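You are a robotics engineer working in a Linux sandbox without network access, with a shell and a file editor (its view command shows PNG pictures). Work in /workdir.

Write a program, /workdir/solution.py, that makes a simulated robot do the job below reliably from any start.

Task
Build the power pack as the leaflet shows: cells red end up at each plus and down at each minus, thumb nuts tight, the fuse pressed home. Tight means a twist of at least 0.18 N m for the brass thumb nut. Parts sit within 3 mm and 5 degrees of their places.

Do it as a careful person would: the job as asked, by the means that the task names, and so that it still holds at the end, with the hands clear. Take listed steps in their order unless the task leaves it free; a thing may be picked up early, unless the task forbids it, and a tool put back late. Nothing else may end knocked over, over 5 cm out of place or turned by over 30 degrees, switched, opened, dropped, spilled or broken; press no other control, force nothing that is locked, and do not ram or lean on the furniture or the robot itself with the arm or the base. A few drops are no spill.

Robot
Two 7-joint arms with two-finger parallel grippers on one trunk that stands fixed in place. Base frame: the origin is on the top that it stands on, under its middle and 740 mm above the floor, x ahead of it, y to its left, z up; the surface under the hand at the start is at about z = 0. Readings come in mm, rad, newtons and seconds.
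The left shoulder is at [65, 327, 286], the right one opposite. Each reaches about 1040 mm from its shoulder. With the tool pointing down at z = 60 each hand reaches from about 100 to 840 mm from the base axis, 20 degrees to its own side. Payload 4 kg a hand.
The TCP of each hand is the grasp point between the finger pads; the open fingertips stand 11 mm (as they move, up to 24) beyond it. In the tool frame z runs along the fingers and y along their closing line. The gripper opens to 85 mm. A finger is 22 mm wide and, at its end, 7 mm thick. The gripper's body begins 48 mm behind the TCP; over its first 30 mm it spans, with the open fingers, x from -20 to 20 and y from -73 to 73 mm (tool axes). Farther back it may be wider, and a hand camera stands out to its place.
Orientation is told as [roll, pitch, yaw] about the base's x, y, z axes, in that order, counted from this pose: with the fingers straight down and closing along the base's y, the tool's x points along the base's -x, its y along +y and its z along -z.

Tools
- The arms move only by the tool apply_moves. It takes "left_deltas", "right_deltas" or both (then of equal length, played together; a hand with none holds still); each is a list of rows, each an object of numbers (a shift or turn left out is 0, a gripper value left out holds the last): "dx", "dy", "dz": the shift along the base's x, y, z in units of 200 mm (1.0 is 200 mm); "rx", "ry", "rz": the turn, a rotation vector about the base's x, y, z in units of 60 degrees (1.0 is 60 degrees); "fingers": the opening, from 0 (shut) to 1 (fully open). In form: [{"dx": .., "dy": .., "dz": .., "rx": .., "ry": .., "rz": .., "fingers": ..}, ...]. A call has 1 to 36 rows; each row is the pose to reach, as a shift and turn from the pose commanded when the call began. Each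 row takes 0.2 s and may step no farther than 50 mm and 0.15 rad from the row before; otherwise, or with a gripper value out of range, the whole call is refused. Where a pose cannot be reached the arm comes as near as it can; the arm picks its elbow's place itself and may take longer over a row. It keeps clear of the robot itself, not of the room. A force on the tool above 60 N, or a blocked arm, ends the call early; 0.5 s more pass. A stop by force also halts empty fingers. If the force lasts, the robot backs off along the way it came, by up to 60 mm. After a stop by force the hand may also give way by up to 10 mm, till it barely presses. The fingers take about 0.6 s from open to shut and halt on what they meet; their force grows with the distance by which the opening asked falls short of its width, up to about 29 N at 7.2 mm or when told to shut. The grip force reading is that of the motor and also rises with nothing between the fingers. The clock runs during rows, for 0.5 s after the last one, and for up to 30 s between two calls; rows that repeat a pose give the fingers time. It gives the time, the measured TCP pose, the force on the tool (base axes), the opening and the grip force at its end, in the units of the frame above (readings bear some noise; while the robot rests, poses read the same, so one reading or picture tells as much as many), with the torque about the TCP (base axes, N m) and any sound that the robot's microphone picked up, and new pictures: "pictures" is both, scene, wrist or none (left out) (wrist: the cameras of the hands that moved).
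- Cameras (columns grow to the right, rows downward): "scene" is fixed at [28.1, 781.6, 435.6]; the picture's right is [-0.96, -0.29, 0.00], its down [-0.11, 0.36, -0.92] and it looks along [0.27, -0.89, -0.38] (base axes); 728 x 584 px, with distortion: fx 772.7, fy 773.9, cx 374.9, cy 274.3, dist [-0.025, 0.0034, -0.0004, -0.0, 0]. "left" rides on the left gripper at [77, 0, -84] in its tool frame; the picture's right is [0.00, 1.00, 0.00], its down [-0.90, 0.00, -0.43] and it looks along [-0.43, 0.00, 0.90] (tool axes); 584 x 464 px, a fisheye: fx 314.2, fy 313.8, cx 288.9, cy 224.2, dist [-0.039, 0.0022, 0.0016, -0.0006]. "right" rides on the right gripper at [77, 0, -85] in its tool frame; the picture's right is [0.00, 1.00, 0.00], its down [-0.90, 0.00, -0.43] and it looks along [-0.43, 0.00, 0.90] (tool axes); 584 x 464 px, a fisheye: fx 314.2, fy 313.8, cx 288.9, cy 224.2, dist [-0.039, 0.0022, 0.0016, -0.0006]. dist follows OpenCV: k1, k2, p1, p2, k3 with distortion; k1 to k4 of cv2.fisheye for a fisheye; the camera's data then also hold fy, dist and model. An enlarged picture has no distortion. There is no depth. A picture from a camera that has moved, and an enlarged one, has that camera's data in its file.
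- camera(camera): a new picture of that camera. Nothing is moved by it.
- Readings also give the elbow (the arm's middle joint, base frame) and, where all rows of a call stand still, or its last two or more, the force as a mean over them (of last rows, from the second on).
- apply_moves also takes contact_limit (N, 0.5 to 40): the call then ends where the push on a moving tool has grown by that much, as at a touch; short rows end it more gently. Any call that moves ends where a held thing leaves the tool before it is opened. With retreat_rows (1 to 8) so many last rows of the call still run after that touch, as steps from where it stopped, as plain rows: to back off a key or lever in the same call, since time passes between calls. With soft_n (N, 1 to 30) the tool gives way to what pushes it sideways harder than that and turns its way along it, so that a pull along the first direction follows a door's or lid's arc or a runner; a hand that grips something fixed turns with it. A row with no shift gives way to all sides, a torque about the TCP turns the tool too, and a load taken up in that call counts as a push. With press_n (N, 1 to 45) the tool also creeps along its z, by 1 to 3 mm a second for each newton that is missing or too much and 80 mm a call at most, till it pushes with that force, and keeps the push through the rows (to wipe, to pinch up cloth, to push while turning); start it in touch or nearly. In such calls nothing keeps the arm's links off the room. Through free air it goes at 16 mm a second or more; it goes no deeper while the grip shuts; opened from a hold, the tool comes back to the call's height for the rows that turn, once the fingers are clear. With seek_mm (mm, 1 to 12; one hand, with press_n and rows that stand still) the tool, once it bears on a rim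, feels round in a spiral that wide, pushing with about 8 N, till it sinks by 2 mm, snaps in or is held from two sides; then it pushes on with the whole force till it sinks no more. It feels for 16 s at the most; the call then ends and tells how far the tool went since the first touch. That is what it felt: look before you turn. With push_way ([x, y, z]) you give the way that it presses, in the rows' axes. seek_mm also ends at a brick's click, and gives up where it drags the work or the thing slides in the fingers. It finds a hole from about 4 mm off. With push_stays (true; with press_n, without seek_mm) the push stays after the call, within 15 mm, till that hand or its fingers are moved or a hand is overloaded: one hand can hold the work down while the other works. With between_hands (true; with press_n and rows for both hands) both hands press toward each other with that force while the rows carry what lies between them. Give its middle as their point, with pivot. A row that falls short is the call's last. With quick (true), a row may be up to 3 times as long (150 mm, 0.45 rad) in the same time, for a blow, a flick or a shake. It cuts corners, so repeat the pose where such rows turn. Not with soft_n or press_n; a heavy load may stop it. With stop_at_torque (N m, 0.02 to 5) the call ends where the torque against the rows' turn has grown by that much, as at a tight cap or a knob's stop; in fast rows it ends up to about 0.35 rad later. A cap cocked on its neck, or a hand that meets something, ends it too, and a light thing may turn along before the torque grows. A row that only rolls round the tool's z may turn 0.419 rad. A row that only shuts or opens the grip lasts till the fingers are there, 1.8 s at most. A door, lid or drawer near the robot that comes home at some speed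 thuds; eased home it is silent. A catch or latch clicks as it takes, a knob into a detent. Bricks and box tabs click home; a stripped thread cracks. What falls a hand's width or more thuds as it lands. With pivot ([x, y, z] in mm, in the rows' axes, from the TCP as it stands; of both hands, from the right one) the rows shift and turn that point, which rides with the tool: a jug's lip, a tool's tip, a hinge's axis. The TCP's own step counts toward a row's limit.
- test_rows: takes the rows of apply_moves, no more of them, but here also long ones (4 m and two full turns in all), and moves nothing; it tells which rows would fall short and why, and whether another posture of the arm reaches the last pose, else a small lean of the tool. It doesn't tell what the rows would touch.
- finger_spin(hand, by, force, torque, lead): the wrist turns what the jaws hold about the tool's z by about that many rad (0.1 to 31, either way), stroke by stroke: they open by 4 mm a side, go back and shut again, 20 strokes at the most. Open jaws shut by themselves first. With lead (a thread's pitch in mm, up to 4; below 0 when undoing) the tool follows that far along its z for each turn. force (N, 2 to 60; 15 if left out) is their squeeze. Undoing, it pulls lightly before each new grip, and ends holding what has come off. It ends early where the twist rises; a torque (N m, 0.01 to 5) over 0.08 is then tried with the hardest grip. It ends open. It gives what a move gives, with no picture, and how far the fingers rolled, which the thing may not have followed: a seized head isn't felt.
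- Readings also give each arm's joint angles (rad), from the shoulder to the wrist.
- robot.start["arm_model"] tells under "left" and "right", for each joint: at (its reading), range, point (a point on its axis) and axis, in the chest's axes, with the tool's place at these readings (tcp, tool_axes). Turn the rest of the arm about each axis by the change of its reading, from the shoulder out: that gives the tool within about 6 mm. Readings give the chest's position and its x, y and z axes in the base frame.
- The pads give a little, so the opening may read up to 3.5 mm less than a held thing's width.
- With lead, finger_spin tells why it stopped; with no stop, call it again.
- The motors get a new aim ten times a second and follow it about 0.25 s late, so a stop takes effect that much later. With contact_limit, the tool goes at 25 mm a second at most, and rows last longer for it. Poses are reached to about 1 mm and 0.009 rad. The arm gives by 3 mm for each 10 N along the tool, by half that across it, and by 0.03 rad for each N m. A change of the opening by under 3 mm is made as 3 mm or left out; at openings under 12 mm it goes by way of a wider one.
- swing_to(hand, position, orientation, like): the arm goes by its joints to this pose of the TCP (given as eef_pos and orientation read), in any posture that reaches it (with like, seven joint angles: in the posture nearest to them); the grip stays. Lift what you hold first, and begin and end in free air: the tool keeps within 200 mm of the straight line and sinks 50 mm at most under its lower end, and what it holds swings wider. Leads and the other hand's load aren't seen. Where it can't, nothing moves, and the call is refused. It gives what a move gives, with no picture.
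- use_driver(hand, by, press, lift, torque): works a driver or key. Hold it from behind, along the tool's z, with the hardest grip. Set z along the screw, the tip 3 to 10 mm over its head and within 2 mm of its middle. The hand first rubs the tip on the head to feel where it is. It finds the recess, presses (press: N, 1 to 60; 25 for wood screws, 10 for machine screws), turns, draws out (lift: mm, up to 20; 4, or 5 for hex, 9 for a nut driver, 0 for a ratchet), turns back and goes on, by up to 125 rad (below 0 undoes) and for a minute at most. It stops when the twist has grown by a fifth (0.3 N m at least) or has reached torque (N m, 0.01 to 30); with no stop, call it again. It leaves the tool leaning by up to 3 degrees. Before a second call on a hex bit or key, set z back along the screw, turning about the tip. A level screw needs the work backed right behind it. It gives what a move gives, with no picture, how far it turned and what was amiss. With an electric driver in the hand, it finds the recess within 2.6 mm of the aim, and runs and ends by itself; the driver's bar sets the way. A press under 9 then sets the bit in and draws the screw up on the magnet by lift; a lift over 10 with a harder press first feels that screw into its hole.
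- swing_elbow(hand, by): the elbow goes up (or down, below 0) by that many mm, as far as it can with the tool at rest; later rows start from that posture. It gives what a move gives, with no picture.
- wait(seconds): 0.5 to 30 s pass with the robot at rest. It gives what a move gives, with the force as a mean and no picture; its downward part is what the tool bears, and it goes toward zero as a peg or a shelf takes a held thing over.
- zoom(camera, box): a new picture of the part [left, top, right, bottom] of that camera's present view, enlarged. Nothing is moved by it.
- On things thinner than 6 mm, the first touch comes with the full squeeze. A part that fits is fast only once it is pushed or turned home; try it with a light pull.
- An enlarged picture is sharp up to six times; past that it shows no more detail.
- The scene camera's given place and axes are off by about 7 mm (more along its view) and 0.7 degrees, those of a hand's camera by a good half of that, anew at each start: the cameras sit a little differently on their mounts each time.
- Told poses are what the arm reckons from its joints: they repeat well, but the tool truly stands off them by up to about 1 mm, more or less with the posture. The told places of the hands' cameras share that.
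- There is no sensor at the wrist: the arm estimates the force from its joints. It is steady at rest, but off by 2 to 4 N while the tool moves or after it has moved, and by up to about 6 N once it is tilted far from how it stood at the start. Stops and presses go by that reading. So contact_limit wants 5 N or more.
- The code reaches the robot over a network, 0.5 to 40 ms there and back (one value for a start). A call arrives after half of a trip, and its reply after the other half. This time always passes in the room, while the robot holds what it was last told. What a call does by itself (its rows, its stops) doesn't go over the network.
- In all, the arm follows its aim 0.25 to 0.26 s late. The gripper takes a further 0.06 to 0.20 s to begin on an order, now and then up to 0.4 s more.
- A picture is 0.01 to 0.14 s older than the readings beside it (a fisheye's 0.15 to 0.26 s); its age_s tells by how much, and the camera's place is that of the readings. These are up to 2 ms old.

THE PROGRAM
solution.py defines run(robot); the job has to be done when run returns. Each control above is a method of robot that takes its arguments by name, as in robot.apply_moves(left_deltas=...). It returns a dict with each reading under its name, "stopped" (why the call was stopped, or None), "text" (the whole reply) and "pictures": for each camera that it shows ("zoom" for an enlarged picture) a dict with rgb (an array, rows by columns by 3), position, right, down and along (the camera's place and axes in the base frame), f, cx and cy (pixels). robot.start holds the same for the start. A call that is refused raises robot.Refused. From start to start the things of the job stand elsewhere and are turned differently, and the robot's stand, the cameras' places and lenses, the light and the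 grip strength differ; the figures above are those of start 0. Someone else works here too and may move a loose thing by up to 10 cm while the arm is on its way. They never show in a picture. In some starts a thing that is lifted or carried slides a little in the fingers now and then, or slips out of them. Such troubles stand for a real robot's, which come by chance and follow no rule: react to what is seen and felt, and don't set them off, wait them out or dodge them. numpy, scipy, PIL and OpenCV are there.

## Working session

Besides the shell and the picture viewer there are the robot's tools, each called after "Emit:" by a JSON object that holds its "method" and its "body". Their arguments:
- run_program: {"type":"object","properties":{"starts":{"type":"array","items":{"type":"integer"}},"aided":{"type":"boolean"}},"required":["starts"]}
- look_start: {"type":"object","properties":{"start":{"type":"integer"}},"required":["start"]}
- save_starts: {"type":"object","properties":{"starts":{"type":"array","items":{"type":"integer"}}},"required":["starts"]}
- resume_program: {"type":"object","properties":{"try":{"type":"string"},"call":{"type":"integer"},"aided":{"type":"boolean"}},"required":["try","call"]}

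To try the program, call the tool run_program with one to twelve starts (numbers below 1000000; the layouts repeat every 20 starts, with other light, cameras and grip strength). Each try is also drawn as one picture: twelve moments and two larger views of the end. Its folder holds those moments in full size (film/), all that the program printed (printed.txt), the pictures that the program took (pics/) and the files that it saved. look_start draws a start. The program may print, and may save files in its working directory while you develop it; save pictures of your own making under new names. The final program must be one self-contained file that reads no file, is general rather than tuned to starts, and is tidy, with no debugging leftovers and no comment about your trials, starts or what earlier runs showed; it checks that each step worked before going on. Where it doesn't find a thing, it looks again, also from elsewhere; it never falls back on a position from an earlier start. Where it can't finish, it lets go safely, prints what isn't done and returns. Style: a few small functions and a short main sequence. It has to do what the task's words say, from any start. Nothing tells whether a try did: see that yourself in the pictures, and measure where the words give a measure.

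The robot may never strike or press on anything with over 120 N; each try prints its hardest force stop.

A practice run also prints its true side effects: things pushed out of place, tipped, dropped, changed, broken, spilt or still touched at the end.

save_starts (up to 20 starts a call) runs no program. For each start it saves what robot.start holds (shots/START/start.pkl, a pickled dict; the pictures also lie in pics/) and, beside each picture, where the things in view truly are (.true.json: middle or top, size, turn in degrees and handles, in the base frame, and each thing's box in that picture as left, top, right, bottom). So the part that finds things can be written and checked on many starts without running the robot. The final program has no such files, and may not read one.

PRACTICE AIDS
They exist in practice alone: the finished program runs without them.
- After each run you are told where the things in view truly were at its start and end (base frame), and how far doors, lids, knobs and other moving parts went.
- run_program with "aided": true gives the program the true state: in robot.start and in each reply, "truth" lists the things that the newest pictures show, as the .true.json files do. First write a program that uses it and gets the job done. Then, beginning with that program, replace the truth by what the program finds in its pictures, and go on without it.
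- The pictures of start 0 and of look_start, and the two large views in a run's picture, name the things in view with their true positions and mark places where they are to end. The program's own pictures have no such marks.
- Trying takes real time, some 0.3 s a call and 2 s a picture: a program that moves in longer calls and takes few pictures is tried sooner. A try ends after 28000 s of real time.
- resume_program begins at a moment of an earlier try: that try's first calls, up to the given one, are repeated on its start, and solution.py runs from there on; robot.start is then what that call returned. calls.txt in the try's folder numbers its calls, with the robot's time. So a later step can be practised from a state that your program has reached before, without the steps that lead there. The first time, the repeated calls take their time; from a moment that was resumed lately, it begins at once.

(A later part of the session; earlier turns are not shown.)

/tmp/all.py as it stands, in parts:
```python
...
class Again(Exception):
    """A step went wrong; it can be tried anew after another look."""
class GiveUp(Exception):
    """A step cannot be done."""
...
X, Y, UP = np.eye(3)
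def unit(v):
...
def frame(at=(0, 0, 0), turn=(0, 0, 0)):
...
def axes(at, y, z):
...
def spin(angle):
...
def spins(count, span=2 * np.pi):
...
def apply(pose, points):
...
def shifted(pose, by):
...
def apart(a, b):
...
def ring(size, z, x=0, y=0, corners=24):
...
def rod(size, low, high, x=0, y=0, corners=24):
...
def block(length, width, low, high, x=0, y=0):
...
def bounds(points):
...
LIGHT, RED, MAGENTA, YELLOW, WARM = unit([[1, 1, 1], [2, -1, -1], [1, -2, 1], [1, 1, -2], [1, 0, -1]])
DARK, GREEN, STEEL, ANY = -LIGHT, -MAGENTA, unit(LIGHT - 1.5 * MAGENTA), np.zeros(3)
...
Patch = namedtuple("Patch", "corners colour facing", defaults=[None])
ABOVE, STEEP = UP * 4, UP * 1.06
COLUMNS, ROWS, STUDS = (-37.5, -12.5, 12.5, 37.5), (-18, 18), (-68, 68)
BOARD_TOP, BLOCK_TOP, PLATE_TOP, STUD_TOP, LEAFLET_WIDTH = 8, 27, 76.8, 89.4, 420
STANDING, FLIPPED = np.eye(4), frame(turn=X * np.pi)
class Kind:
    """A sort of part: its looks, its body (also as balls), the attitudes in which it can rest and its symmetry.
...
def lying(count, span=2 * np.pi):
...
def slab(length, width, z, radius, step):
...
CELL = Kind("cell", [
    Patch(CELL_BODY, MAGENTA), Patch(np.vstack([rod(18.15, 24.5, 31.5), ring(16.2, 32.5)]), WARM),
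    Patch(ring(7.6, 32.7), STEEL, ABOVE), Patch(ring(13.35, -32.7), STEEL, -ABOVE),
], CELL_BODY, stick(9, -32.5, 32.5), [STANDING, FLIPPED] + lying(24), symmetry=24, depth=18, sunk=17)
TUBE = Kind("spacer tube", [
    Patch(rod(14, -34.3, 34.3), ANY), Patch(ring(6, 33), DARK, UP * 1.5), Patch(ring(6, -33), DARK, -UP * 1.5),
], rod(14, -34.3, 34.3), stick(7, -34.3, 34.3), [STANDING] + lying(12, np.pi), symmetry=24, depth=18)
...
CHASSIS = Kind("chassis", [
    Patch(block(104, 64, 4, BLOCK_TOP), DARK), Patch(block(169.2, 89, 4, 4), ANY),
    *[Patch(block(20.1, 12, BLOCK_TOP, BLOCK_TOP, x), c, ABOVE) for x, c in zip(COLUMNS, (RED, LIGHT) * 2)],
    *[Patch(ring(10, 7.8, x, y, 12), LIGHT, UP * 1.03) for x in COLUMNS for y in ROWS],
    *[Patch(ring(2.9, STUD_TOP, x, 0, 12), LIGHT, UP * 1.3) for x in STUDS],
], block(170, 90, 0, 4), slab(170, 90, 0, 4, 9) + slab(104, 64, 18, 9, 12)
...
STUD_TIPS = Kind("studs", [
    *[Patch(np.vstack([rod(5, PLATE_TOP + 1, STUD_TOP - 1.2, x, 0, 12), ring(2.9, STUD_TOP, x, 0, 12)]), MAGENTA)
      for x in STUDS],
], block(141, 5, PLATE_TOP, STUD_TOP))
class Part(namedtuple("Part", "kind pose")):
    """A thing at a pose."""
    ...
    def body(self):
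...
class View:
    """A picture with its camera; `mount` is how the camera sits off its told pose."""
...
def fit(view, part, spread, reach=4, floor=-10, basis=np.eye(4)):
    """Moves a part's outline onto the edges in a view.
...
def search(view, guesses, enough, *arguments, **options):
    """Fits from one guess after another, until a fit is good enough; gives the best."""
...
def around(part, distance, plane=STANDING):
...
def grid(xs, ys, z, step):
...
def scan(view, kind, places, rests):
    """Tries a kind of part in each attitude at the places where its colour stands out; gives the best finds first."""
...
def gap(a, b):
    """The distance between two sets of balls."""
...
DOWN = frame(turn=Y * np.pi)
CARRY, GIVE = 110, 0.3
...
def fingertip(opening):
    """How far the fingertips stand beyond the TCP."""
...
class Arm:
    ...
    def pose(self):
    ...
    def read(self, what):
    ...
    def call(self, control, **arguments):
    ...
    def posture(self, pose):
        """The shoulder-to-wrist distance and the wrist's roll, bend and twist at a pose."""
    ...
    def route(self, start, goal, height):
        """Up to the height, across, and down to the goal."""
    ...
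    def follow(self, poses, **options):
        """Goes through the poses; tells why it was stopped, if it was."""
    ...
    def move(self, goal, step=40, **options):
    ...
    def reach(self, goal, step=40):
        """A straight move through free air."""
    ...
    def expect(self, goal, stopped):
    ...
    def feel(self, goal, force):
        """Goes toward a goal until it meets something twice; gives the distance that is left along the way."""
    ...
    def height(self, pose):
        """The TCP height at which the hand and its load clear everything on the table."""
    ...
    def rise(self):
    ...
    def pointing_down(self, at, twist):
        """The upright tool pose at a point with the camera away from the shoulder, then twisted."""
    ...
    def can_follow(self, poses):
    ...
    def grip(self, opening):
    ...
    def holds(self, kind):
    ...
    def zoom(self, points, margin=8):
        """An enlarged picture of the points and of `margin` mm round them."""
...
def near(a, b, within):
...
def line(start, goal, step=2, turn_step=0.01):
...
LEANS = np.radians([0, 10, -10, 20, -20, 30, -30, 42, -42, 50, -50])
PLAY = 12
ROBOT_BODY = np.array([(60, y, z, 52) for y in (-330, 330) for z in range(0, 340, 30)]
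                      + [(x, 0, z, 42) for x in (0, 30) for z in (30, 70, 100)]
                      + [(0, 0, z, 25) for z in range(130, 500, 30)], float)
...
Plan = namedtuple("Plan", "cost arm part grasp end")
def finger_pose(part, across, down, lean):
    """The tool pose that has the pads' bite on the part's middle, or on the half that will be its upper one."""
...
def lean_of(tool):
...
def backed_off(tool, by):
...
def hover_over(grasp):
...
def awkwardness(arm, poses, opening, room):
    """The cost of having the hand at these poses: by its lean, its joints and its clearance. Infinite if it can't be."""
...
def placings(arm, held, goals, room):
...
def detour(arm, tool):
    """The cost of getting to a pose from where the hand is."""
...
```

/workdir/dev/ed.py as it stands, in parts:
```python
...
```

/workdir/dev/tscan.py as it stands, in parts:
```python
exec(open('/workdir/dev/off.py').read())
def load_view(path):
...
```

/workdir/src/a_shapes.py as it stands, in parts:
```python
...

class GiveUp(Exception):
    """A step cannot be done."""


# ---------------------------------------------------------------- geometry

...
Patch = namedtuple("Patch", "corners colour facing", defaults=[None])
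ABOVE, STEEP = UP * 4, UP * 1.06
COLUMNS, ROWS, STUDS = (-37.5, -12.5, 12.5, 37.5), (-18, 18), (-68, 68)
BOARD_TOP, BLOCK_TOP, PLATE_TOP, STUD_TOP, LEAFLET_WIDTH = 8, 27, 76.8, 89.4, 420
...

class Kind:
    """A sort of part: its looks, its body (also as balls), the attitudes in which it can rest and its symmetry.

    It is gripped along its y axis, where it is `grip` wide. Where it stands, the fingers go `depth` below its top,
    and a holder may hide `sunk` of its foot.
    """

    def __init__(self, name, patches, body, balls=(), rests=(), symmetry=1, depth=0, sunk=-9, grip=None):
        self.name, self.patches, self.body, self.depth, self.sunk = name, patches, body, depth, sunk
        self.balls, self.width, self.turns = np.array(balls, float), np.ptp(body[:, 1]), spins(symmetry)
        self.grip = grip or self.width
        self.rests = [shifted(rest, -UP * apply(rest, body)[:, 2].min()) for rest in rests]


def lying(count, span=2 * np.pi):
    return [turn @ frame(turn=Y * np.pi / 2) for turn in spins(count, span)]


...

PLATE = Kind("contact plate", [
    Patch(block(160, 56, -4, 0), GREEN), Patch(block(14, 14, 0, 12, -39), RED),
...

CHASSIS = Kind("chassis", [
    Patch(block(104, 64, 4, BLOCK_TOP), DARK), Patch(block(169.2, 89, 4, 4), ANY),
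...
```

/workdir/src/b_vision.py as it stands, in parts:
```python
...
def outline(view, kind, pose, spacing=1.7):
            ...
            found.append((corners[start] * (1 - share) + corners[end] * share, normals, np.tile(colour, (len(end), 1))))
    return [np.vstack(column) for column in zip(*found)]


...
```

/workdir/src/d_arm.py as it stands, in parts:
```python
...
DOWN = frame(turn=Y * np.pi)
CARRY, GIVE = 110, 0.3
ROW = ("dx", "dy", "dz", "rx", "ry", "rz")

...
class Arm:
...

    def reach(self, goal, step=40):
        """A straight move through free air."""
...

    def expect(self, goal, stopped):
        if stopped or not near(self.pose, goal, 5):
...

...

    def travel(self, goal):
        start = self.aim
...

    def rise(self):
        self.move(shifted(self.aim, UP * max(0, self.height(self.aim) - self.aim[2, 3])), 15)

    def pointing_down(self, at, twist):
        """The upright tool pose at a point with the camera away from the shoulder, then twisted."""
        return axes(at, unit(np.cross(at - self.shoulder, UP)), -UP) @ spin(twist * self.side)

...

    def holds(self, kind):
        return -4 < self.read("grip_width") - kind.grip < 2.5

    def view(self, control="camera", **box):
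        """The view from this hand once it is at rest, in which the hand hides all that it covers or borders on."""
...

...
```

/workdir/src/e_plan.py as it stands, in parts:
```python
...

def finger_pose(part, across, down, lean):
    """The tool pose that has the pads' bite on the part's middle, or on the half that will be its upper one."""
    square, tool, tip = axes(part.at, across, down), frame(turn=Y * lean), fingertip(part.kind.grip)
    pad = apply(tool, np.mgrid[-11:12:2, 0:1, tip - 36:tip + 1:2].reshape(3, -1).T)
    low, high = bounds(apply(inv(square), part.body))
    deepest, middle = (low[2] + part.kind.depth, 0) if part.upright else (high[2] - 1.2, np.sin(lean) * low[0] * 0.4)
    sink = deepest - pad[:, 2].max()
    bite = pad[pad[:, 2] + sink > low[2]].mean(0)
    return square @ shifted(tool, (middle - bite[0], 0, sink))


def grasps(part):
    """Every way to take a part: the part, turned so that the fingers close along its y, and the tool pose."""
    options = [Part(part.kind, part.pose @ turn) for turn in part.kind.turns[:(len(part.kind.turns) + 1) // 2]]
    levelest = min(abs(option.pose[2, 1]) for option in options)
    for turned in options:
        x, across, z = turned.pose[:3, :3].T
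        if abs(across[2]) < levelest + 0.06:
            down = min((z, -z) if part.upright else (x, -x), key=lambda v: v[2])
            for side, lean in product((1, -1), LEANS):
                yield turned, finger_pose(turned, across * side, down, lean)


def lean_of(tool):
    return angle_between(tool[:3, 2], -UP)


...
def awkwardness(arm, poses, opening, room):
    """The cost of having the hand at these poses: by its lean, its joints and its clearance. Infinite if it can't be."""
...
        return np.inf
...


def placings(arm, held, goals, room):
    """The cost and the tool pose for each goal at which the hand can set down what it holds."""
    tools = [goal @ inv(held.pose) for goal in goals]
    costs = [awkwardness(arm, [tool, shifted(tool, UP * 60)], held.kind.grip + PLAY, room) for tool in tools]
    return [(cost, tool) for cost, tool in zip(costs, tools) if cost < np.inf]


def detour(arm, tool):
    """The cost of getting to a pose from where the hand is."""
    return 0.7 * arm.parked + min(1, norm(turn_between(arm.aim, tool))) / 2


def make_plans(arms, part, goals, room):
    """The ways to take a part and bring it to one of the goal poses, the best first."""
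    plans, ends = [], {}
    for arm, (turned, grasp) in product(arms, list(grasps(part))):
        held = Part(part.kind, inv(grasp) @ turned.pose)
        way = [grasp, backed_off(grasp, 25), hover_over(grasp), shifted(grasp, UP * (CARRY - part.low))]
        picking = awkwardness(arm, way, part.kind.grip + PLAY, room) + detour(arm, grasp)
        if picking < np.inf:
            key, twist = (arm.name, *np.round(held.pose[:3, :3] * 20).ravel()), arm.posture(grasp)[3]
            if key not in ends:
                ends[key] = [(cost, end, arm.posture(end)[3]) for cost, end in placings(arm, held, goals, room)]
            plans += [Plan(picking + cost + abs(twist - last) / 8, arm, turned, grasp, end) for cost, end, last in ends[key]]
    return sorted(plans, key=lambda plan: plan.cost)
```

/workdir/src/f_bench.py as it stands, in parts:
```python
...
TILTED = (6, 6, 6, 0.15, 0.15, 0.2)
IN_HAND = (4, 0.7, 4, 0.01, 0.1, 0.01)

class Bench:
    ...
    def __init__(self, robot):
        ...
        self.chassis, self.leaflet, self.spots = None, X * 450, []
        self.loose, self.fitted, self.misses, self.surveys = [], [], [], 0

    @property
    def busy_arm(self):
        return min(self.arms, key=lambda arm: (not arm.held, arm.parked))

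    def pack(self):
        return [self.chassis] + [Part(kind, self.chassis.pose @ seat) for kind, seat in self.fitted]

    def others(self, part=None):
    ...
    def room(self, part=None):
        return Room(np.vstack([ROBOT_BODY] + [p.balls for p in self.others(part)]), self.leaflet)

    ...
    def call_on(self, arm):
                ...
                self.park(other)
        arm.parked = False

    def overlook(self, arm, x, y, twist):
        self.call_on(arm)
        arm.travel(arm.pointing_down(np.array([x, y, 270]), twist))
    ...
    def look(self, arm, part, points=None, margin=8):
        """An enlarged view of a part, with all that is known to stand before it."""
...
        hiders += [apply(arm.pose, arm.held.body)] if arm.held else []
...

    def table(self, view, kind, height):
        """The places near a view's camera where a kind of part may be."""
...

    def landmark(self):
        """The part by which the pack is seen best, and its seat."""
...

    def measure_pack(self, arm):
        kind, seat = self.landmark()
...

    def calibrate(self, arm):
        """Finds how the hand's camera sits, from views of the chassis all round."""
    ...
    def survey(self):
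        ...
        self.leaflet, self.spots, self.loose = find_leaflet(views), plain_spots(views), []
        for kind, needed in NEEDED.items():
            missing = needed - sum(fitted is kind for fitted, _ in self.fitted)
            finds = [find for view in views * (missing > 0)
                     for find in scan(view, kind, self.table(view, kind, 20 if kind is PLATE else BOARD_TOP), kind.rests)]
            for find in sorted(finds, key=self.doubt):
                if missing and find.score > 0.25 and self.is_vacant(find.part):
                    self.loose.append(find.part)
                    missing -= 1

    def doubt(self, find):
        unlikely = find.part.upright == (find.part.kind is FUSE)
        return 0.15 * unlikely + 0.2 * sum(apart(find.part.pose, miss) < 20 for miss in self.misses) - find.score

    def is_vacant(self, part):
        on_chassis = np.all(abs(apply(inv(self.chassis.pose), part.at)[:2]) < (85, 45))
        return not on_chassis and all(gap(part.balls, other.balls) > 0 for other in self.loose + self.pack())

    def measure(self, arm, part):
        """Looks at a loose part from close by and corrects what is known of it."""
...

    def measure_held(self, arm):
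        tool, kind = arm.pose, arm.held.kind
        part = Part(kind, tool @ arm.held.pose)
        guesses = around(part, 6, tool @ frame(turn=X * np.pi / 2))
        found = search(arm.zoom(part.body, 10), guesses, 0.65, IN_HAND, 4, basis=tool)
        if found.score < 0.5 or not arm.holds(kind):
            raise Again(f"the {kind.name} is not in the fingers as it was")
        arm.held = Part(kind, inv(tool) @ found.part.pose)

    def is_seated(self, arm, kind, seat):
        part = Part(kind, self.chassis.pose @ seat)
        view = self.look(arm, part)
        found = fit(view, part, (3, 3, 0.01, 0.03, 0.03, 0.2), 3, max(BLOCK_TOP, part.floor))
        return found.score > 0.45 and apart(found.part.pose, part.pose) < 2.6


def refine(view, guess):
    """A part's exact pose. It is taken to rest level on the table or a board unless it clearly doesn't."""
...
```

```bash
cd /workdir; python3 - <<'E'
import re,glob,numpy as np
from collections import defaultdict
np.set_printoptions(suppress=True,precision=1,linewidth=200)
H=defaultdict(list)
for f in sorted(glob.glob('/workdir/runs/02[78]*/log.txt')):
    L=open(f).read().split('\n'); prev=False
    for l in L:
        m=re.match(r'  fit(\d+) (.*) s=([\d.]+) at\[(.*?)\] d\[(.*?)\] turn\[(.*?)\]',l)
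        inh=bool(m) and float(m[4].split()[2])>105
        if inh and not prev:
            d=np.array(m[5].split(),float); t=np.array(m[6].split(),float); H[m[2]].append([float(m[3]),*d,t[1]])
            if float(m[3])<0.6 or np.linalg.norm(d)>2.6 or abs(t[1])>3: print(f[14:25],m[1],m[2],m[3],d,t)
        prev=inh
for k,v in H.items(): v=np.array(v); print(k,len(v),np.median(v,0).round(2),v.std(0))
E
```

```text
027_start44 153 cell 0.75 [-2.7 -0.   0.9] [0.8 0.7 0. ]
028_start44 134 cell 0.82 [ 1.5 -2.3 -1.1] [ 0. -0.  0.]
028_start44 267 fuse 0.75 [-2.3 -0.1  2.5] [-0.   2.2  0. ]
028_start44 275 fuse 0.45 [-1.2  0.2  2.5] [-0.   1.1  0. ]
028_start45 147 cell 0.50 [-0.   0.1 -0.7] [-0.   0.1 -0. ]
028_start45 280 fuse 0.48 [-0.3 -0.   0.3] [-0.  -1.2 -0. ]
028_start45 288 fuse 0.43 [ 0.1 -0.2  0.2] [-0.  -0.5 -0. ]
028_start46 93 cell 0.77 [-2.3  1.8 -0.1] [-0.1 -0.1 -0. ]
028_start46 109 cell 0.55 [ 0.1  0.4 -0.6] [ 0.2 -0.3  0. ]
028_start46 117 cell 0.42 [ 0.8 -1.1  0.4] [-0.   3.4 -0. ]
028_start46 216 spacer tube 1.00 [-2.8 -0.3 -0.4] [ 0.2  1.2 -0. ]
028_start46 294 fuse 0.59 [-0.  -0.  -0.8] [-0.2 -0.2  0.3]
028_start46 302 fuse 0.55 [ 0.6 -0.1  0.3] [-0.1  0.   0.1]
028_start55 113 cell 0.52 [ 0.1  0.3 -0.1] [-0.2  0.2 -0. ]
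028_start55 221 contact plate 0.93 [-3.4  0.4  0.1] [ 0.1  0.1 -0. ]
028_start55 274 fuse 0.53 [ 0.1 -0.  -0.8] [-0.1 -0.4  0.2]
028_start56 83 cell 0.96 [ 3.7 -0.2 -0.7] [ 0.1  0.1 -0. ]
028_start56 101 cell 0.72 [ 2.  -2.1 -0.6] [0.1 0.1 0. ]
028_start56 143 cell 0.82 [-2.8 -0.2  4.4] [-0.9  2.1  0.1]
028_start56 203 contact plate 0.92 [ 3.5  0.2 -0.3] [-0.1 -0.4  0. ]
028_start56 205 contact plate 0.82 [-3.4  0.6 -0.3] [0.2 0.4 0.2]
028_start58 98 cell 0.82 [ 2.6 -1.6 -1.5] [ 0.  -0.3 -0. ]
028_start58 202 contact plate 0.90 [ 2.1 -2.   0.1] [ 0.2  0.3 -0.1]
028_start58 248 fuse 0.46 [-0.6 -0.1 -0.8] [-0.2 -0.1  0.2]
cell 137 [ 0.9 -0.  -0.1 -0.2  0.1] [0.1 0.8 0.8 0.7 0.4]
spacer tube 32 [ 0.9  0.4 -0.1 -0.9 -0.1] [0.1 0.9 0.7 0.5 0.9]
contact plate 15 [ 0.9  0.1  0.2 -0.3 -0.1] [0.  1.8 1.2 0.5 0.3]
thumb nut 28 [ 0.9 -0.1  0.2 -0.5  0.1] [0.  0.7 0.8 0.7 1.3]
fuse 11 [ 0.6 -0.2 -0.1  0.3 -0.1] [0.2 0.9 0.2 1.4 1.3]
```

```bash
cd /workdir; cp -r src src_028; python3 - <<'E'
import sys; sys.path.insert(0,'dev')
from ed import *
# ---- shapes
between('a',"class Kind:","def lying(",'''class Kind:
    """A sort of part: its looks, its body (also as balls), the attitudes in which it can rest and its symmetry.

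    The fingers take it by `hold`, and where it stands they go `depth` below the top of that. A holder may hide
    `sunk` of its foot, and its own `solids` hide what lies behind them.
    """

    def __init__(self, name, patches, body, balls=(), rests=(), symmetry=1, hold=None, depth=0, sunk=-9, solids=()):
        self.name, self.patches, self.body, self.depth, self.sunk = name, patches, body, depth, sunk
        self.balls, self.width, self.turns = np.array(balls, float), np.ptp(body[:, 1]), spins(symmetry)
        self.hold, self.solids = body if hold is None else hold, [bounds(solid) for solid in solids]
        self.rests = [shifted(rest, -UP * apply(rest, body)[:, 2].min()) for rest in rests]


''')
between('a','PLATE = Kind(','CHASSIS = Kind(','''FUSE_HOLDER, TERMINALS = block(34, 11.5, 0, 10), [block(14, 14, 0, 12, x) for x in (-39, 39)]
PLATE = Kind("contact plate", [
    Patch(block(160, 56, -4, 0), GREEN),
    Patch(TERMINALS[0], RED), Patch(TERMINALS[1], MAGENTA), Patch(FUSE_HOLDER, MAGENTA),
    *[Patch(ring(7, 0, x), MAGENTA, UP * 1.5) for x in STUDS],
    *[Patch(block(42.2, 12, 0.1, 0.1, x, y), MAGENTA, ABOVE) for x in (-25, 25) for y in (-19, 19)],
], np.vstack([block(160, 56, -4, 0), *TERMINALS]), slab(160, 56, -2, 3, 9) + slab(92, 14, 5, 7, 12), spins(72),
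    hold=FUSE_HOLDER, depth=8.5, solids=[FUSE_HOLDER, *TERMINALS])

NUT_DISC = np.vstack([rod(26, -5.6, 4.8, corners=14), rod(25.4, -6, 5.2, corners=14)])
NUT = Kind("thumb nut", [
    Patch(NUT_DISC, YELLOW),
    Patch(ring(25.4, 5.2, corners=14), ANY, ABOVE), Patch(ring(7, 5.2, corners=14), DARK, ABOVE),
], np.vstack([NUT_DISC, ring(12, -9.7)]), [(*p, 6) for p in ring(15, 0, corners=8)], [STANDING],
    symmetry=14, hold=NUT_DISC, depth=8)

FUSE_BODY, FUSE_BLADES = block(8.5, 29, -10.3, 10.3), [block(1, 8, -19.6, -10.4, 0, y) for y in (-8, 8)]
FUSE = Kind("fuse", [
    Patch(FUSE_BODY, YELLOW), *[Patch(blade, ANY) for blade in FUSE_BLADES],
], np.vstack([FUSE_BODY, *FUSE_BLADES]), [(0, y, z, 4.5) for y in (-10, -3, 3, 10) for z in (-15, -7, 0, 6)],
    spins(12, np.pi) + lying(24), symmetry=2, depth=14, sunk=10, solids=[FUSE_BODY])

''')
sub('a','ABOVE, STEEP = UP * 4, UP * 1.06\n','ABOVE = UP * 4\n')
sub('a','''    @property
    def upright(self):''','''    @property
    def span(self):
        """Its width between the fingers, if its pose is told in the tool's frame."""
        return np.ptp(apply(self.pose, self.kind.hold)[:, 1])

    @property
    def upright(self):''')
# ---- vision
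sub('b',"""    return [np.vstack(column) for column in zip(*found)]
""","""    points, normals, colours = (np.vstack(column) for column in zip(*found))
    rays, clear = points + unit(eye - points) * np.arange(1, 40, 2)[:, None, None], np.full(len(points), True)
    for low, high in kind.solids:
        clear &= ~np.all((rays > low + 0.5) & (rays < high - 0.5), axis=2).any(axis=0)
    return points[clear], normals[clear], colours[clear]
""")
# ---- arms
sub('d',"CARRY, GIVE = 110, 0.3\n","CARRY, PLAIN_POSTURE = 110, [0, 0.4, 0, 1.5, 0, 1.3, 0]\n")
between('d',"    def reach(self","    def expect",'''    def reach(self, goal, step=40, **options):
        """A straight move through free air."""
        self.expect(goal, self.move(goal, step, **options))
        self.aim = between(self.aim, self.pose, 0.2 if near(self.pose, goal, 1.2) else 1)
        if not near(self.aim, goal, 1):
            self.expect(goal, self.move(goal))

''')
between('d',"    def travel(self","    def rise",'''    def fly(self, goal):
        start = self.aim
        return self.follow(self.route(start, goal, max(self.height(start), self.height(goal))) + [goal])

    def travel(self, goal):
        """Goes over everything to a goal; where a joint comes to its end, once more from the plain posture."""
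        stopped = self.fly(goal)
        if not stopped and not near(self.pose, goal, 5):
            self.unwind()
            stopped = self.fly(goal)
        self.expect(goal, stopped)

    def unwind(self):
        """Swings the arm, high above the table, into its plain posture."""
        self.move(shifted(self.aim, UP * max(0, 300 - self.aim[2, 3])))
        goal = self.pointing_down(np.array([340, 200 * self.side, 330]), 0)
        angles = Rotation.from_matrix((goal @ DOWN)[:3, :3]).as_euler("xyz")
        self.call("swing_to", hand=self.name, position=goal[:3, 3].tolist(), orientation=angles.tolist(),
                  like=PLAIN_POSTURE)
        self.aim = self.pose

''')
between('d',"    def holds(self","    def view",'''    def holds(self):
        return -4 < self.read("grip_width") - self.held.span < 2.5

''')
# ---- plans
between('e',"def finger_pose","def lean_of",'''def finger_pose(part, across, down, lean):
    """The tool pose that has the pads' bite on the part's middle, or on the half that will be its upper one."""
    square, tool = axes(part.at, across, down), frame(turn=Y * lean)
    low, high = bounds(apply(inv(square) @ part.pose, part.kind.hold))
    tip = fingertip(high[1] - low[1])
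    pad = apply(tool, np.mgrid[-11:12:2, 0:1, tip - 36:tip + 1:2].reshape(3, -1).T)
    deepest, middle = (low[2] + part.kind.depth, 0) if part.upright else (high[2] - 1.2, np.sin(lean) * low[0] * 0.4)
    sink = deepest - pad[:, 2].max()
    bite = pad[pad[:, 2] + sink > low[2]].mean(0)
    return square @ shifted(tool, (middle - bite[0], (low[1] + high[1]) / 2, sink))


def grasps(part):
    """Every way to take a part across its y axis, or by its ends if it lies: the part so turned, and the tool pose."""
    options = [Part(part.kind, part.pose @ turn) for turn in part.kind.turns[:(len(part.kind.turns) + 1) // 2]]
    levelest = min(abs(option.pose[2, 1]) for option in options)
    for turned in options:
        x, y, z = turned.pose[:3, :3].T
        down = min((z, -z) if part.upright else (x, -x), key=lambda v: v[2])
        if abs(y[2]) < levelest + 0.06:
            for across, lean in product((y, -y) if part.upright else (y, -y, z, -z), LEANS):
                yield turned, finger_pose(turned, across, down, lean)


''')
between('e',"def placings","def detour",'''def placings(arm, held, goals, room):
    """The cost and the tool pose for each goal at which the hand can set down what it holds, the best first."""
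    opening, release, options = held.span + PLAY, inv(held.pose), []
    for extra, goal in goals:
        tool = goal @ release
        options.append((extra + awkwardness(arm, [tool, shifted(tool, UP * 60)], opening, room), tool))
    return sorted((option for option in options if option[0] < np.inf), key=lambda option: option[0])


''')
between('e',"def make_plans",None,'''def make_plans(arms, part, goals, room):
    """The ways to take a part and bring it to one of the goals (a cost and a pose each), the best first."""
    plans, ends = [], {}
    for arm, (turned, grasp) in product(arms, list(grasps(part))):
        held = Part(part.kind, inv(grasp) @ turned.pose)
        way = [grasp, backed_off(grasp, 25), hover_over(grasp), shifted(grasp, UP * (CARRY - part.low))]
        picking = awkwardness(arm, way, held.span + PLAY, room) + detour(arm, grasp) + 2 * abs(held.pose[1, 2])
        if picking < np.inf:
            key, twist = (arm.name, *np.round(held.pose[:3, :3] * 20).ravel()), arm.posture(grasp)[3]
            if key not in ends:
                ends[key] = [(cost, end, arm.posture(end)[3]) for cost, end in placings(arm, held, goals, room)]
            mine = [Plan(picking + cost + abs(twist - last) / 8, arm, turned, grasp, end) for cost, end, last in ends[key]]
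            plans += sorted(mine, key=lambda plan: plan.cost)[:7:3]
    return sorted(plans, key=lambda plan: plan.cost)
''')
sub('e',"    if lean_of(poses[0]) > 0.93 or abs(poses[0][2, 1]) > 0.5:","    if poses[0][2, 2] > -0.6 or abs(poses[0][2, 1]) > 0.5:")
# ---- bench
sub('f',"IN_HAND = (4, 0.7, 4,","IN_HAND = (4, 1.5, 4,")
sub('f',"self.loose, self.fitted, self.misses, self.surveys = [], [], [], 0","self.loose, self.fitted, self.misses, self.bumps = [], [], [], []\n        self.surveys, self.attempt = 0, 0")
sub('f',"np.vstack([ROBOT_BODY] + [p.balls","np.vstack([ROBOT_BODY, *self.bumps] + [p.balls")
sub('f',"""        arm.parked = False
""","""        arm.parked = False
        if abs(arm.read("joint angles")[0]) > 2:
            arm.unwind()
""")
between('f',"    def table(self","    def landmark",'''    def is_over_pack(self, points, margin=0):
        return np.all(abs(apply(inv(self.chassis.pose), points)[..., :2]) < np.add((85, 45), margin), axis=-1)

    def table(self, view, kind, height):
        """The places near a view's camera where a kind of part may be."""
        places = grid((70, 620), (-560, 480), height, max(2.5, kind.width / 14))
        ahead, aside, _ = (places - self.leaflet).T
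        in_front = (ahead < 0) | (abs(aside) > LEAFLET_WIDTH / 2)
        return places[in_front & (norm((places - view.at)[:, :2], axis=1) < 330)]

    def layers(self, view, kind):
        """Places on the table and, once something has gone amiss, on the pack at each of its levels."""
        places = self.table(view, kind, 20 if kind is PLATE and self.surveys == 1 else BOARD_TOP)
        on_pack = self.is_over_pack(places)
        yield places[~on_pack]
        for level in (BOARD_TOP, BLOCK_TOP, PLATE_TOP) if self.surveys > 1 and on_pack.any() else ():
            yield places[on_pack] + UP * (level - BOARD_TOP)

''')
between('f',"    def measure_pack","    def calibrate",'''    def measure_pack(self, arm, guess=None):
        kind, seat = self.landmark()
        part = guess or Part(kind, self.chassis.pose @ seat)
        view = self.look(arm, part, None if kind is PLATE else block(140, 64, 4, 50))
        found = search(view, around(part, 9), 0.75, (8, 8, 6, 0.01, 0.01, 0.15), 8)
        if found.score < 0.5:
            raise Again("the pack is not where it was")
        self.chassis = Part(CHASSIS, found.part.pose @ inv(seat))
        return found

    def guesses_of_pack(self, view):
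        kind, seat = self.landmark()
        rests = kind.rests
        if self.chassis:
            yield None
        if self.fitted:
            rests = [rest for rest in rests if rest[:3, 0] @ self.chassis.pose[:3, 0] > -0.1]
        for find in scan(view, kind, self.table(view, kind, Part(kind, seat).low), rests)[:4]:
            yield find.part

    def find_pack(self, arm):
        """Looks for the pack from above, from one place after another."""
        for x, y, twist in ((290, 0, 0.6), (230, -40, -0.8), (360, 60, -1.2), (300, -120, 1.4), (300, 120, 1.4)):
            for guess in self.guesses_of_pack(self.overlook(arm, x, y, twist)):
                with suppress(Again):
                    return self.measure_pack(arm, guess)
        raise Again("the chassis is not to be seen")

''')
sub('f',"hiders = [p.body for p in self.others(part) if p.kind not in (CHASSIS, PLATE)]","hiders = [p.body for p in self.others(part) if p.kind not in (CHASSIS, PLATE)] if self.chassis else []")
between('f',"        for kind, needed in NEEDED.items():","    def measure(self",'''        for kind, needed in NEEDED.items():
            missing = needed - sum(fitted is kind for fitted, _ in self.fitted)
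            finds = [find for view in (views if missing else ()) for places in self.layers(view, kind)
                     for find in scan(view, kind, places, kind.rests)]
            for find in sorted(finds, key=self.doubt):
                if missing and find.score > 0.25 and self.is_vacant(find.part):
                    self.loose.append(find.part)
                    missing -= 1

    def doubt(self, find):
        unlikely = int(find.part.upright == (find.part.kind is FUSE)) + int(self.is_over_pack(find.part.at))
        return 0.15 * unlikely + 0.2 * sum(apart(find.part.pose, miss) < 20 for miss in self.misses) - find.score

    def is_vacant(self, part):
        return all(gap(part.balls, other.balls) > -4 for other in self.others() if other.kind is not CHASSIS)

''')
between('f',"    def measure_held","    def is_seated",'''    def measure_held(self, arm):
        """Looks how the part sits in the fingers; first close to how it sat, then farther off."""
        tool, kind = arm.pose, arm.held.kind
        part = Part(kind, tool @ arm.held.pose)
        view = arm.zoom(part.body, 10)
        view = view if kind is PLATE else View(view.data, arm.mount)
        found = fit(view, part, IN_HAND, 1.4, basis=tool)
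        if found.score < 0.65:
            guesses = around(part, 6, tool @ frame(turn=X * np.pi / 2))
            guesses += [Part(kind, tool @ frame(turn=Y * turn) @ arm.held.pose) for turn in (0.15, -0.15, 0.3, -0.3)]
            slid = search(view, guesses, 0.75, IN_HAND, 4, basis=tool)
            found = slid if slid.score > found.score + 0.1 else found
        if found.score < 0.45 or not arm.holds():
            raise Again(f"the {kind.name} is not in the fingers as it was")
        arm.held = Part(kind, inv(tool) @ found.part.pose)

''')
E
cat > src/g_job.py <<'E'


# ---------------------------------------------------------------- the job

STROKE, PITCH = 3 * 2 * np.pi / 14, 0.8
NUT_STARTED, NUT_HOME = PLATE_TOP + 14.5, PLATE_TOP + 9.7
FUSE_SEAT = frame((0, 0, PLATE_TOP + 20.4), UP * np.pi / 2)


def resting_places(bench, kind, goals):
    """Poses for a part on bare spots, each with the cost of getting from there to the goals."""
    room, places = bench.room(), []
    spots = [spot for spot in bench.spots if gap(np.array([[*spot, 0]]), room.balls) > 50]
    stable = [rest for rest in kind.rests if not (kind is FUSE and Part(kind, rest).upright)]
    for spot, rest in product(spots[::len(spots) // 5 + 1], stable[:1] + stable[1::2]):
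        onward = make_plans(bench.arms, Part(kind, shifted(rest, spot)), goals, room) if goals else []
        places += [(onward[0].cost if onward else 40, shifted(rest, spot) @ turn) for turn in kind.turns]
    return places


def first_plan(bench, part, goals):
    """The best plan for a part that the arm can follow."""
    for plan in make_plans(bench.arms, part, goals, bench.room(part))[:60:2]:
        arm = plan.arm
        bench.call_on(arm)
        there, on = arm.route(arm.aim, hover_over(plan.grasp), 150), arm.route(plan.grasp, plan.end, 170)
        if arm.can_follow(there + [plan.grasp] * 3 + on + [plan.end] * 3):
            return plan
    return None


def choose(bench, kind, goals):
    """Picks a part that has fallen on the pack, or else the one that needs the least turning.

    Gives a plan that takes it to a goal or, failing that, to a better place.
    """
    parts = sorted((p for p in bench.loose if p.kind is kind), key=lambda p: -round(p.pose[2, 2] * goals[0][1][2, 2]))
    parts = [part for part in parts if bench.is_over_pack(part.at)] or parts
    if not parts:
        raise Again(f"no {kind.name} is to be seen")
    for by_stages in (False, True):
        ends = resting_places(bench, kind, goals) if by_stages else goals
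        for part in parts:
            plan = first_plan(bench, part, ends)
            if plan:
                return plan
    bench.bumps.clear()
    bench.misses.append(parts[0].pose)
    raise Again(f"no {kind.name} is within reach")


def fetch(bench, kind, goals):
    """Takes a part, once a close look has confirmed how it lies."""
    plan, seen = choose(bench, kind, goals), []
    while not any(apart(plan.part.pose, part.pose) < 0.01 for part in seen):
        plan.arm.travel(hover_over(plan.grasp))
        seen.append(bench.measure(plan.arm, plan.part))
        plan = choose(bench, kind, goals)
    arm, part, grasp = plan.arm, plan.part, plan.grasp
    opening = Part(kind, inv(grasp) @ part.pose).span + PLAY
    arm.grip(opening)
    arm.travel(hover_over(grasp))
    arm.reach(backed_off(grasp, (max(part.top, 25) - grasp[2, 3] + 28) / np.cos(lean_of(grasp))))
    if arm.feel(grasp, 7) > 3.5:
        tips = [(x, y * (opening / 2 + 3.5), fingertip(opening)) for x in (-7, 7) for y in (-1, 1)]
        bench.bumps += [(*tip, 3) for tip in apply(arm.pose, tips)]
        raise Again(f"the fingers met something on the way to the {kind.name}")
    arm.grip(0)
    bench.forget(part)
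    arm.held = Part(kind, inv(arm.pose) @ part.pose)
    arm.held.pose[1, 3] = (inv(grasp) @ part.pose)[1, 3]
    arm.rise()
    if not arm.holds():
        raise Again(f"the {kind.name} was not lifted")
    bench.measure_held(arm)
    return arm


def best_placing(bench, arm, goals):
    options = placings(arm, arm.held, goals, bench.room())
    return min(options, key=lambda option: option[0] + detour(arm, option[1]), default=(0, None))[1]


def let_go(arm):
    arm.grip(arm.held.span + 9)
    arm.held = None
    arm.rise()


def put_down(bench, arm, goals=()):
    """Sets the held part on a bare spot."""
    kind = arm.held.kind
    tool = best_placing(bench, arm, resting_places(bench, kind, goals))
    if tool is None:
        raise Again(f"there is no way to put the {kind.name} down")
    arm.travel(shifted(tool, UP * 14))
    arm.feel(shifted(tool, UP * -8), 6)
    bench.loose.insert(0, Part(kind, arm.pose @ arm.held.pose))
    let_go(arm)


def carry_to(bench, kind, seat):
    """Brings a part of this kind over its seat, by way of a bare spot if need be. Gives the arm and the turned seat."""
    goals = [(0, bench.chassis.pose @ seat @ turn) for turn in kind.turns]
    if bench.busy_arm.held and bench.attempt % 3 == 0:
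        put_down(bench, bench.busy_arm, goals)
    for _ in range(3):
        arm = bench.busy_arm if bench.busy_arm.held else fetch(bench, kind, goals)
        tool = best_placing(bench, arm, goals)
        if tool is not None:
            arm.travel(shifted(tool, UP * (arm.height(tool) + 8 - tool[2, 3])))
            return arm, inv(bench.chassis.pose) @ tool @ arm.held.pose
        put_down(bench, arm, goals)
    raise Again(f"the {kind.name} cannot be brought to its seat")


def line_up(bench, arm, seat, entry):
    """Measures the seat and the held part, and brings it to where it enters. Gives the tool's pose at the seat."""
    hover, kind = arm.aim, arm.held.kind
    if kind is PLATE:
        arm.reach(hover @ frame((0, 75, 0)))
    bench.measure_pack(arm)
    if kind is PLATE:
        arm.reach(hover)
    if kind is NUT:
        studs = Part(STUD_TIPS, bench.chassis.pose)
        view = bench.look(arm, studs, rod(20, PLATE_TOP, STUD_TOP, seat[0, 3]))
        bench.chassis = Part(CHASSIS, fit(view, studs, (2, 2, 0.01, 0.001, 0.001, 0.001), 2).part.pose)
    bench.measure_held(arm)
    nudge = apply(spin(2.4 * bench.attempt), X * 1.2 * (bench.attempt > 3))
    tool = shifted(bench.chassis.pose @ seat @ inv(arm.held.pose), nudge)
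    arm.reach(shifted(tool, UP * (entry + 3)), contact_limit=14)
    return tool


def install(bench, kind, seat, entry):
    """Sets a part on its seat, which it enters over the last `entry` mm."""
    arm, seat = carry_to(bench, kind, seat)
    tool = line_up(bench, arm, seat, entry)
    if arm.feel(shifted(tool, UP * -2), 7) > 2 + entry / 2:
        raise Again(f"the {kind.name} does not go in")
    let_go(arm)
    bench.fitted.append((kind, seat))
    with suppress(Again):
        bench.measure_pack(arm)
        if bench.is_seated(arm, kind, seat):
            return
    bench.fitted.pop()
    raise Again(f"the {kind.name} is not in its seat")


def stand_over(bench, place, turns, swing=0.0):
    """Brings an upright hand over a place on the pack, in a turn from which it can swing both ways."""
    def cost(option):
        arm, tool = option[0], bench.chassis.pose @ frame(place) @ option[1]
        poses = [shifted(tool, UP * 50) @ spin(angle) for angle in np.linspace(-swing, swing, 5)]
        return awkwardness(arm, poses, 40, bench.room()) + detour(arm, tool)

    arm, turn = min(product(bench.arms, [DOWN @ turn for turn in turns]), key=cost)
    bench.call_on(arm)
    arm.travel(shifted(bench.chassis.pose @ frame(place) @ turn, UP * 60))
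    bench.measure_pack(arm)
    return arm, bench.chassis.pose @ frame(place) @ turn


def run_down(arm, square):
    """Spins a nut down in strokes that clear the terminals, until two in a row stop at the torque."""
    stops = 0
    for _ in range(45):
        stroke = STROKE / 2 if stops else STROKE
        arm.reach(square @ spin(-stroke / 2))
        reply = arm.call("finger_spin", hand=arm.name, by=stroke, force=15, torque=0.22, lead=PITCH)
        arm.aim, stops = arm.pose, stops + 1 if "torque" in (reply["stopped"] or "") else 0
        if stops == 2:
            return
    raise Again("the nut does not come tight")


def tighten(bench, x):
    """Screws a nut down, then gives it a last firm turn while pressing on it, so that the pack cannot turn along."""
    arm, tool = stand_over(bench, (x, 0, PLATE_TOP + 6.5), spins(2), STROKE / 2)
    square = backed_off(tool, fingertip(NUT.width))
    arm.grip(38)
    arm.reach(shifted(square, UP * 20))
    if arm.feel(square, 7) > 3.5:
        raise Again("the fingers met something on the way to the nut")
    run_down(arm, square)
    arm.reach(square @ spin(-0.35))
    arm.grip(0)
    arm.move(shifted(arm.aim, UP * -4))
    arm.follow(line(arm.aim, arm.aim @ spin(0.9), turn_step=0.03), stop_at_torque=0.4)
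    arm.grip(38)
    arm.rise()
    bench.measure_pack(arm)
    if not bench.is_seated(arm, NUT, frame((x, 0, NUT_HOME))):
        raise Again("the nut is not down")


def plug_fuse(bench):
    arm, seat = carry_to(bench, FUSE, FUSE_SEAT)
    tool = line_up(bench, arm, seat, 12)
    arm.move(shifted(tool, UP * -16), 8, contact_limit=26)
    if "snap" not in arm.readings["text"]:
        raise Again("the fuse does not snap in")
    let_go(arm)
    bench.fitted.append((FUSE, seat))


def press_fuse(bench):
    """Presses the fuse home with the shut fingertips."""
    arm, tool = stand_over(bench, apply(FUSE_SEAT, UP * 10.3), spins(12))
    touch = backed_off(tool, fingertip(0))
    arm.grip(0)
    arm.reach(shifted(touch, UP * 12))
    arm.move(shifted(touch, UP * -16), 4, contact_limit=30)
    arm.reach(shifted(touch, UP * 40), 12)
    arm.grip(60)
    bench.measure_pack(arm)
    if not bench.is_seated(arm, FUSE, FUSE_SEAT):
        raise Again("the fuse is not home")


def set_up(bench):
    for arm in bench.arms:
        bench.calibrate(arm)
    bench.survey()


def clear_away(bench):
    for arm in sorted(bench.arms, key=lambda arm: arm.parked):
        if arm.held:
            put_down(bench, arm)
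        bench.park(arm)


def recover(bench):
    """After a mishap: lifts the hand clear and finds out anew where things are."""
    arm = bench.busy_arm
    if arm.held and not arm.holds():
        arm.held = None
    if not arm.held and arm.read("grip_width") > 3:
        arm.grip(min(85, arm.read("grip_width") + 4))
    arm.rise()
    if not arm.held:
        arm.grip(85)
    bench.find_pack(arm)
    if not arm.held:
        bench.survey()


def insist(bench, action, *arguments):
    """Does a step, anew after each mishap; tells whether it worked in the end."""
    for bench.attempt in range(8):
        try:
            if bench.attempt:
                recover(bench)
            action(bench, *arguments)
            return True
        except Again as trouble:
            print(f"Trouble: {trouble}.")
    return False


def steps():
    """The leaflet's steps in their order: a name, an action and its arguments."""
    yield "finding the parts", set_up
    for sign, attitude, columns in (("plus", STANDING, COLUMNS[::2]), ("minus", FLIPPED, COLUMNS[1::2])):
        for x, y in product(columns, ROWS):
            yield f"a cell at {sign}", install, CELL, frame((x, y, 40.3)) @ attitude, BLOCK_TOP - 7.5
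    for x in STUDS:
        yield "a spacer tube", install, TUBE, frame((x, 0, 38.3)), STUD_TOP - 4
    yield "the contact plate", install, PLATE, frame((0, 0, PLATE_TOP)), STUD_TOP - PLATE_TOP + 4
    for x in STUDS:
        yield "a thumb nut", install, NUT, frame((x, 0, NUT_STARTED)), STUD_TOP + 9.7 - NUT_STARTED
        yield "tightening it", tighten, x
    yield "the fuse", plug_fuse
    yield "pressing it home", press_fuse


def run(robot):
    bench, to_do = Bench(robot), list(steps())
    while to_do and insist(bench, *to_do[0][1:]):
        to_do.pop(0)
    insist(bench, clear_away)
    if to_do:
        print("Not done:", "; ".join(step[0] for step in to_do))
E
python3 - <<'E'
import sys; sys.path.insert(0,'/workdir/dev')
from ed import *
sub('a','''class GiveUp(Exception):
    """A step cannot be done."""


''','')
between('d',"    def rise(self","    def pointing_down",'''    def rise(self):
        """Straight up to where the hand and its load clear everything; the first part slowly."""
        heights = np.r_[8, 16, np.arange(30, self.height(self.aim) - self.aim[2, 3] + 15, 15)]
        self.follow([shifted(self.aim, UP * height) for height in heights])

''')
E
grep -n "is_over_pack\|margin" src/f_bench.py | head
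```

```text
57:    def look(self, arm, part, points=None, margin=8):
61:        return arm.zoom(part.body if points is None else apply(part.pose, points), margin).behind(hiders)
63:    def is_over_pack(self, points, margin=0):
64:        return np.all(abs(apply(inv(self.chassis.pose), points)[..., :2]) < np.add((85, 45), margin), axis=-1)
76:        on_pack = self.is_over_pack(places)
143:        unlikely = int(find.part.upright == (find.part.kind is FUSE)) + int(self.is_over_pack(find.part.at))
151:        view = self.look(arm, part, margin=22)
```

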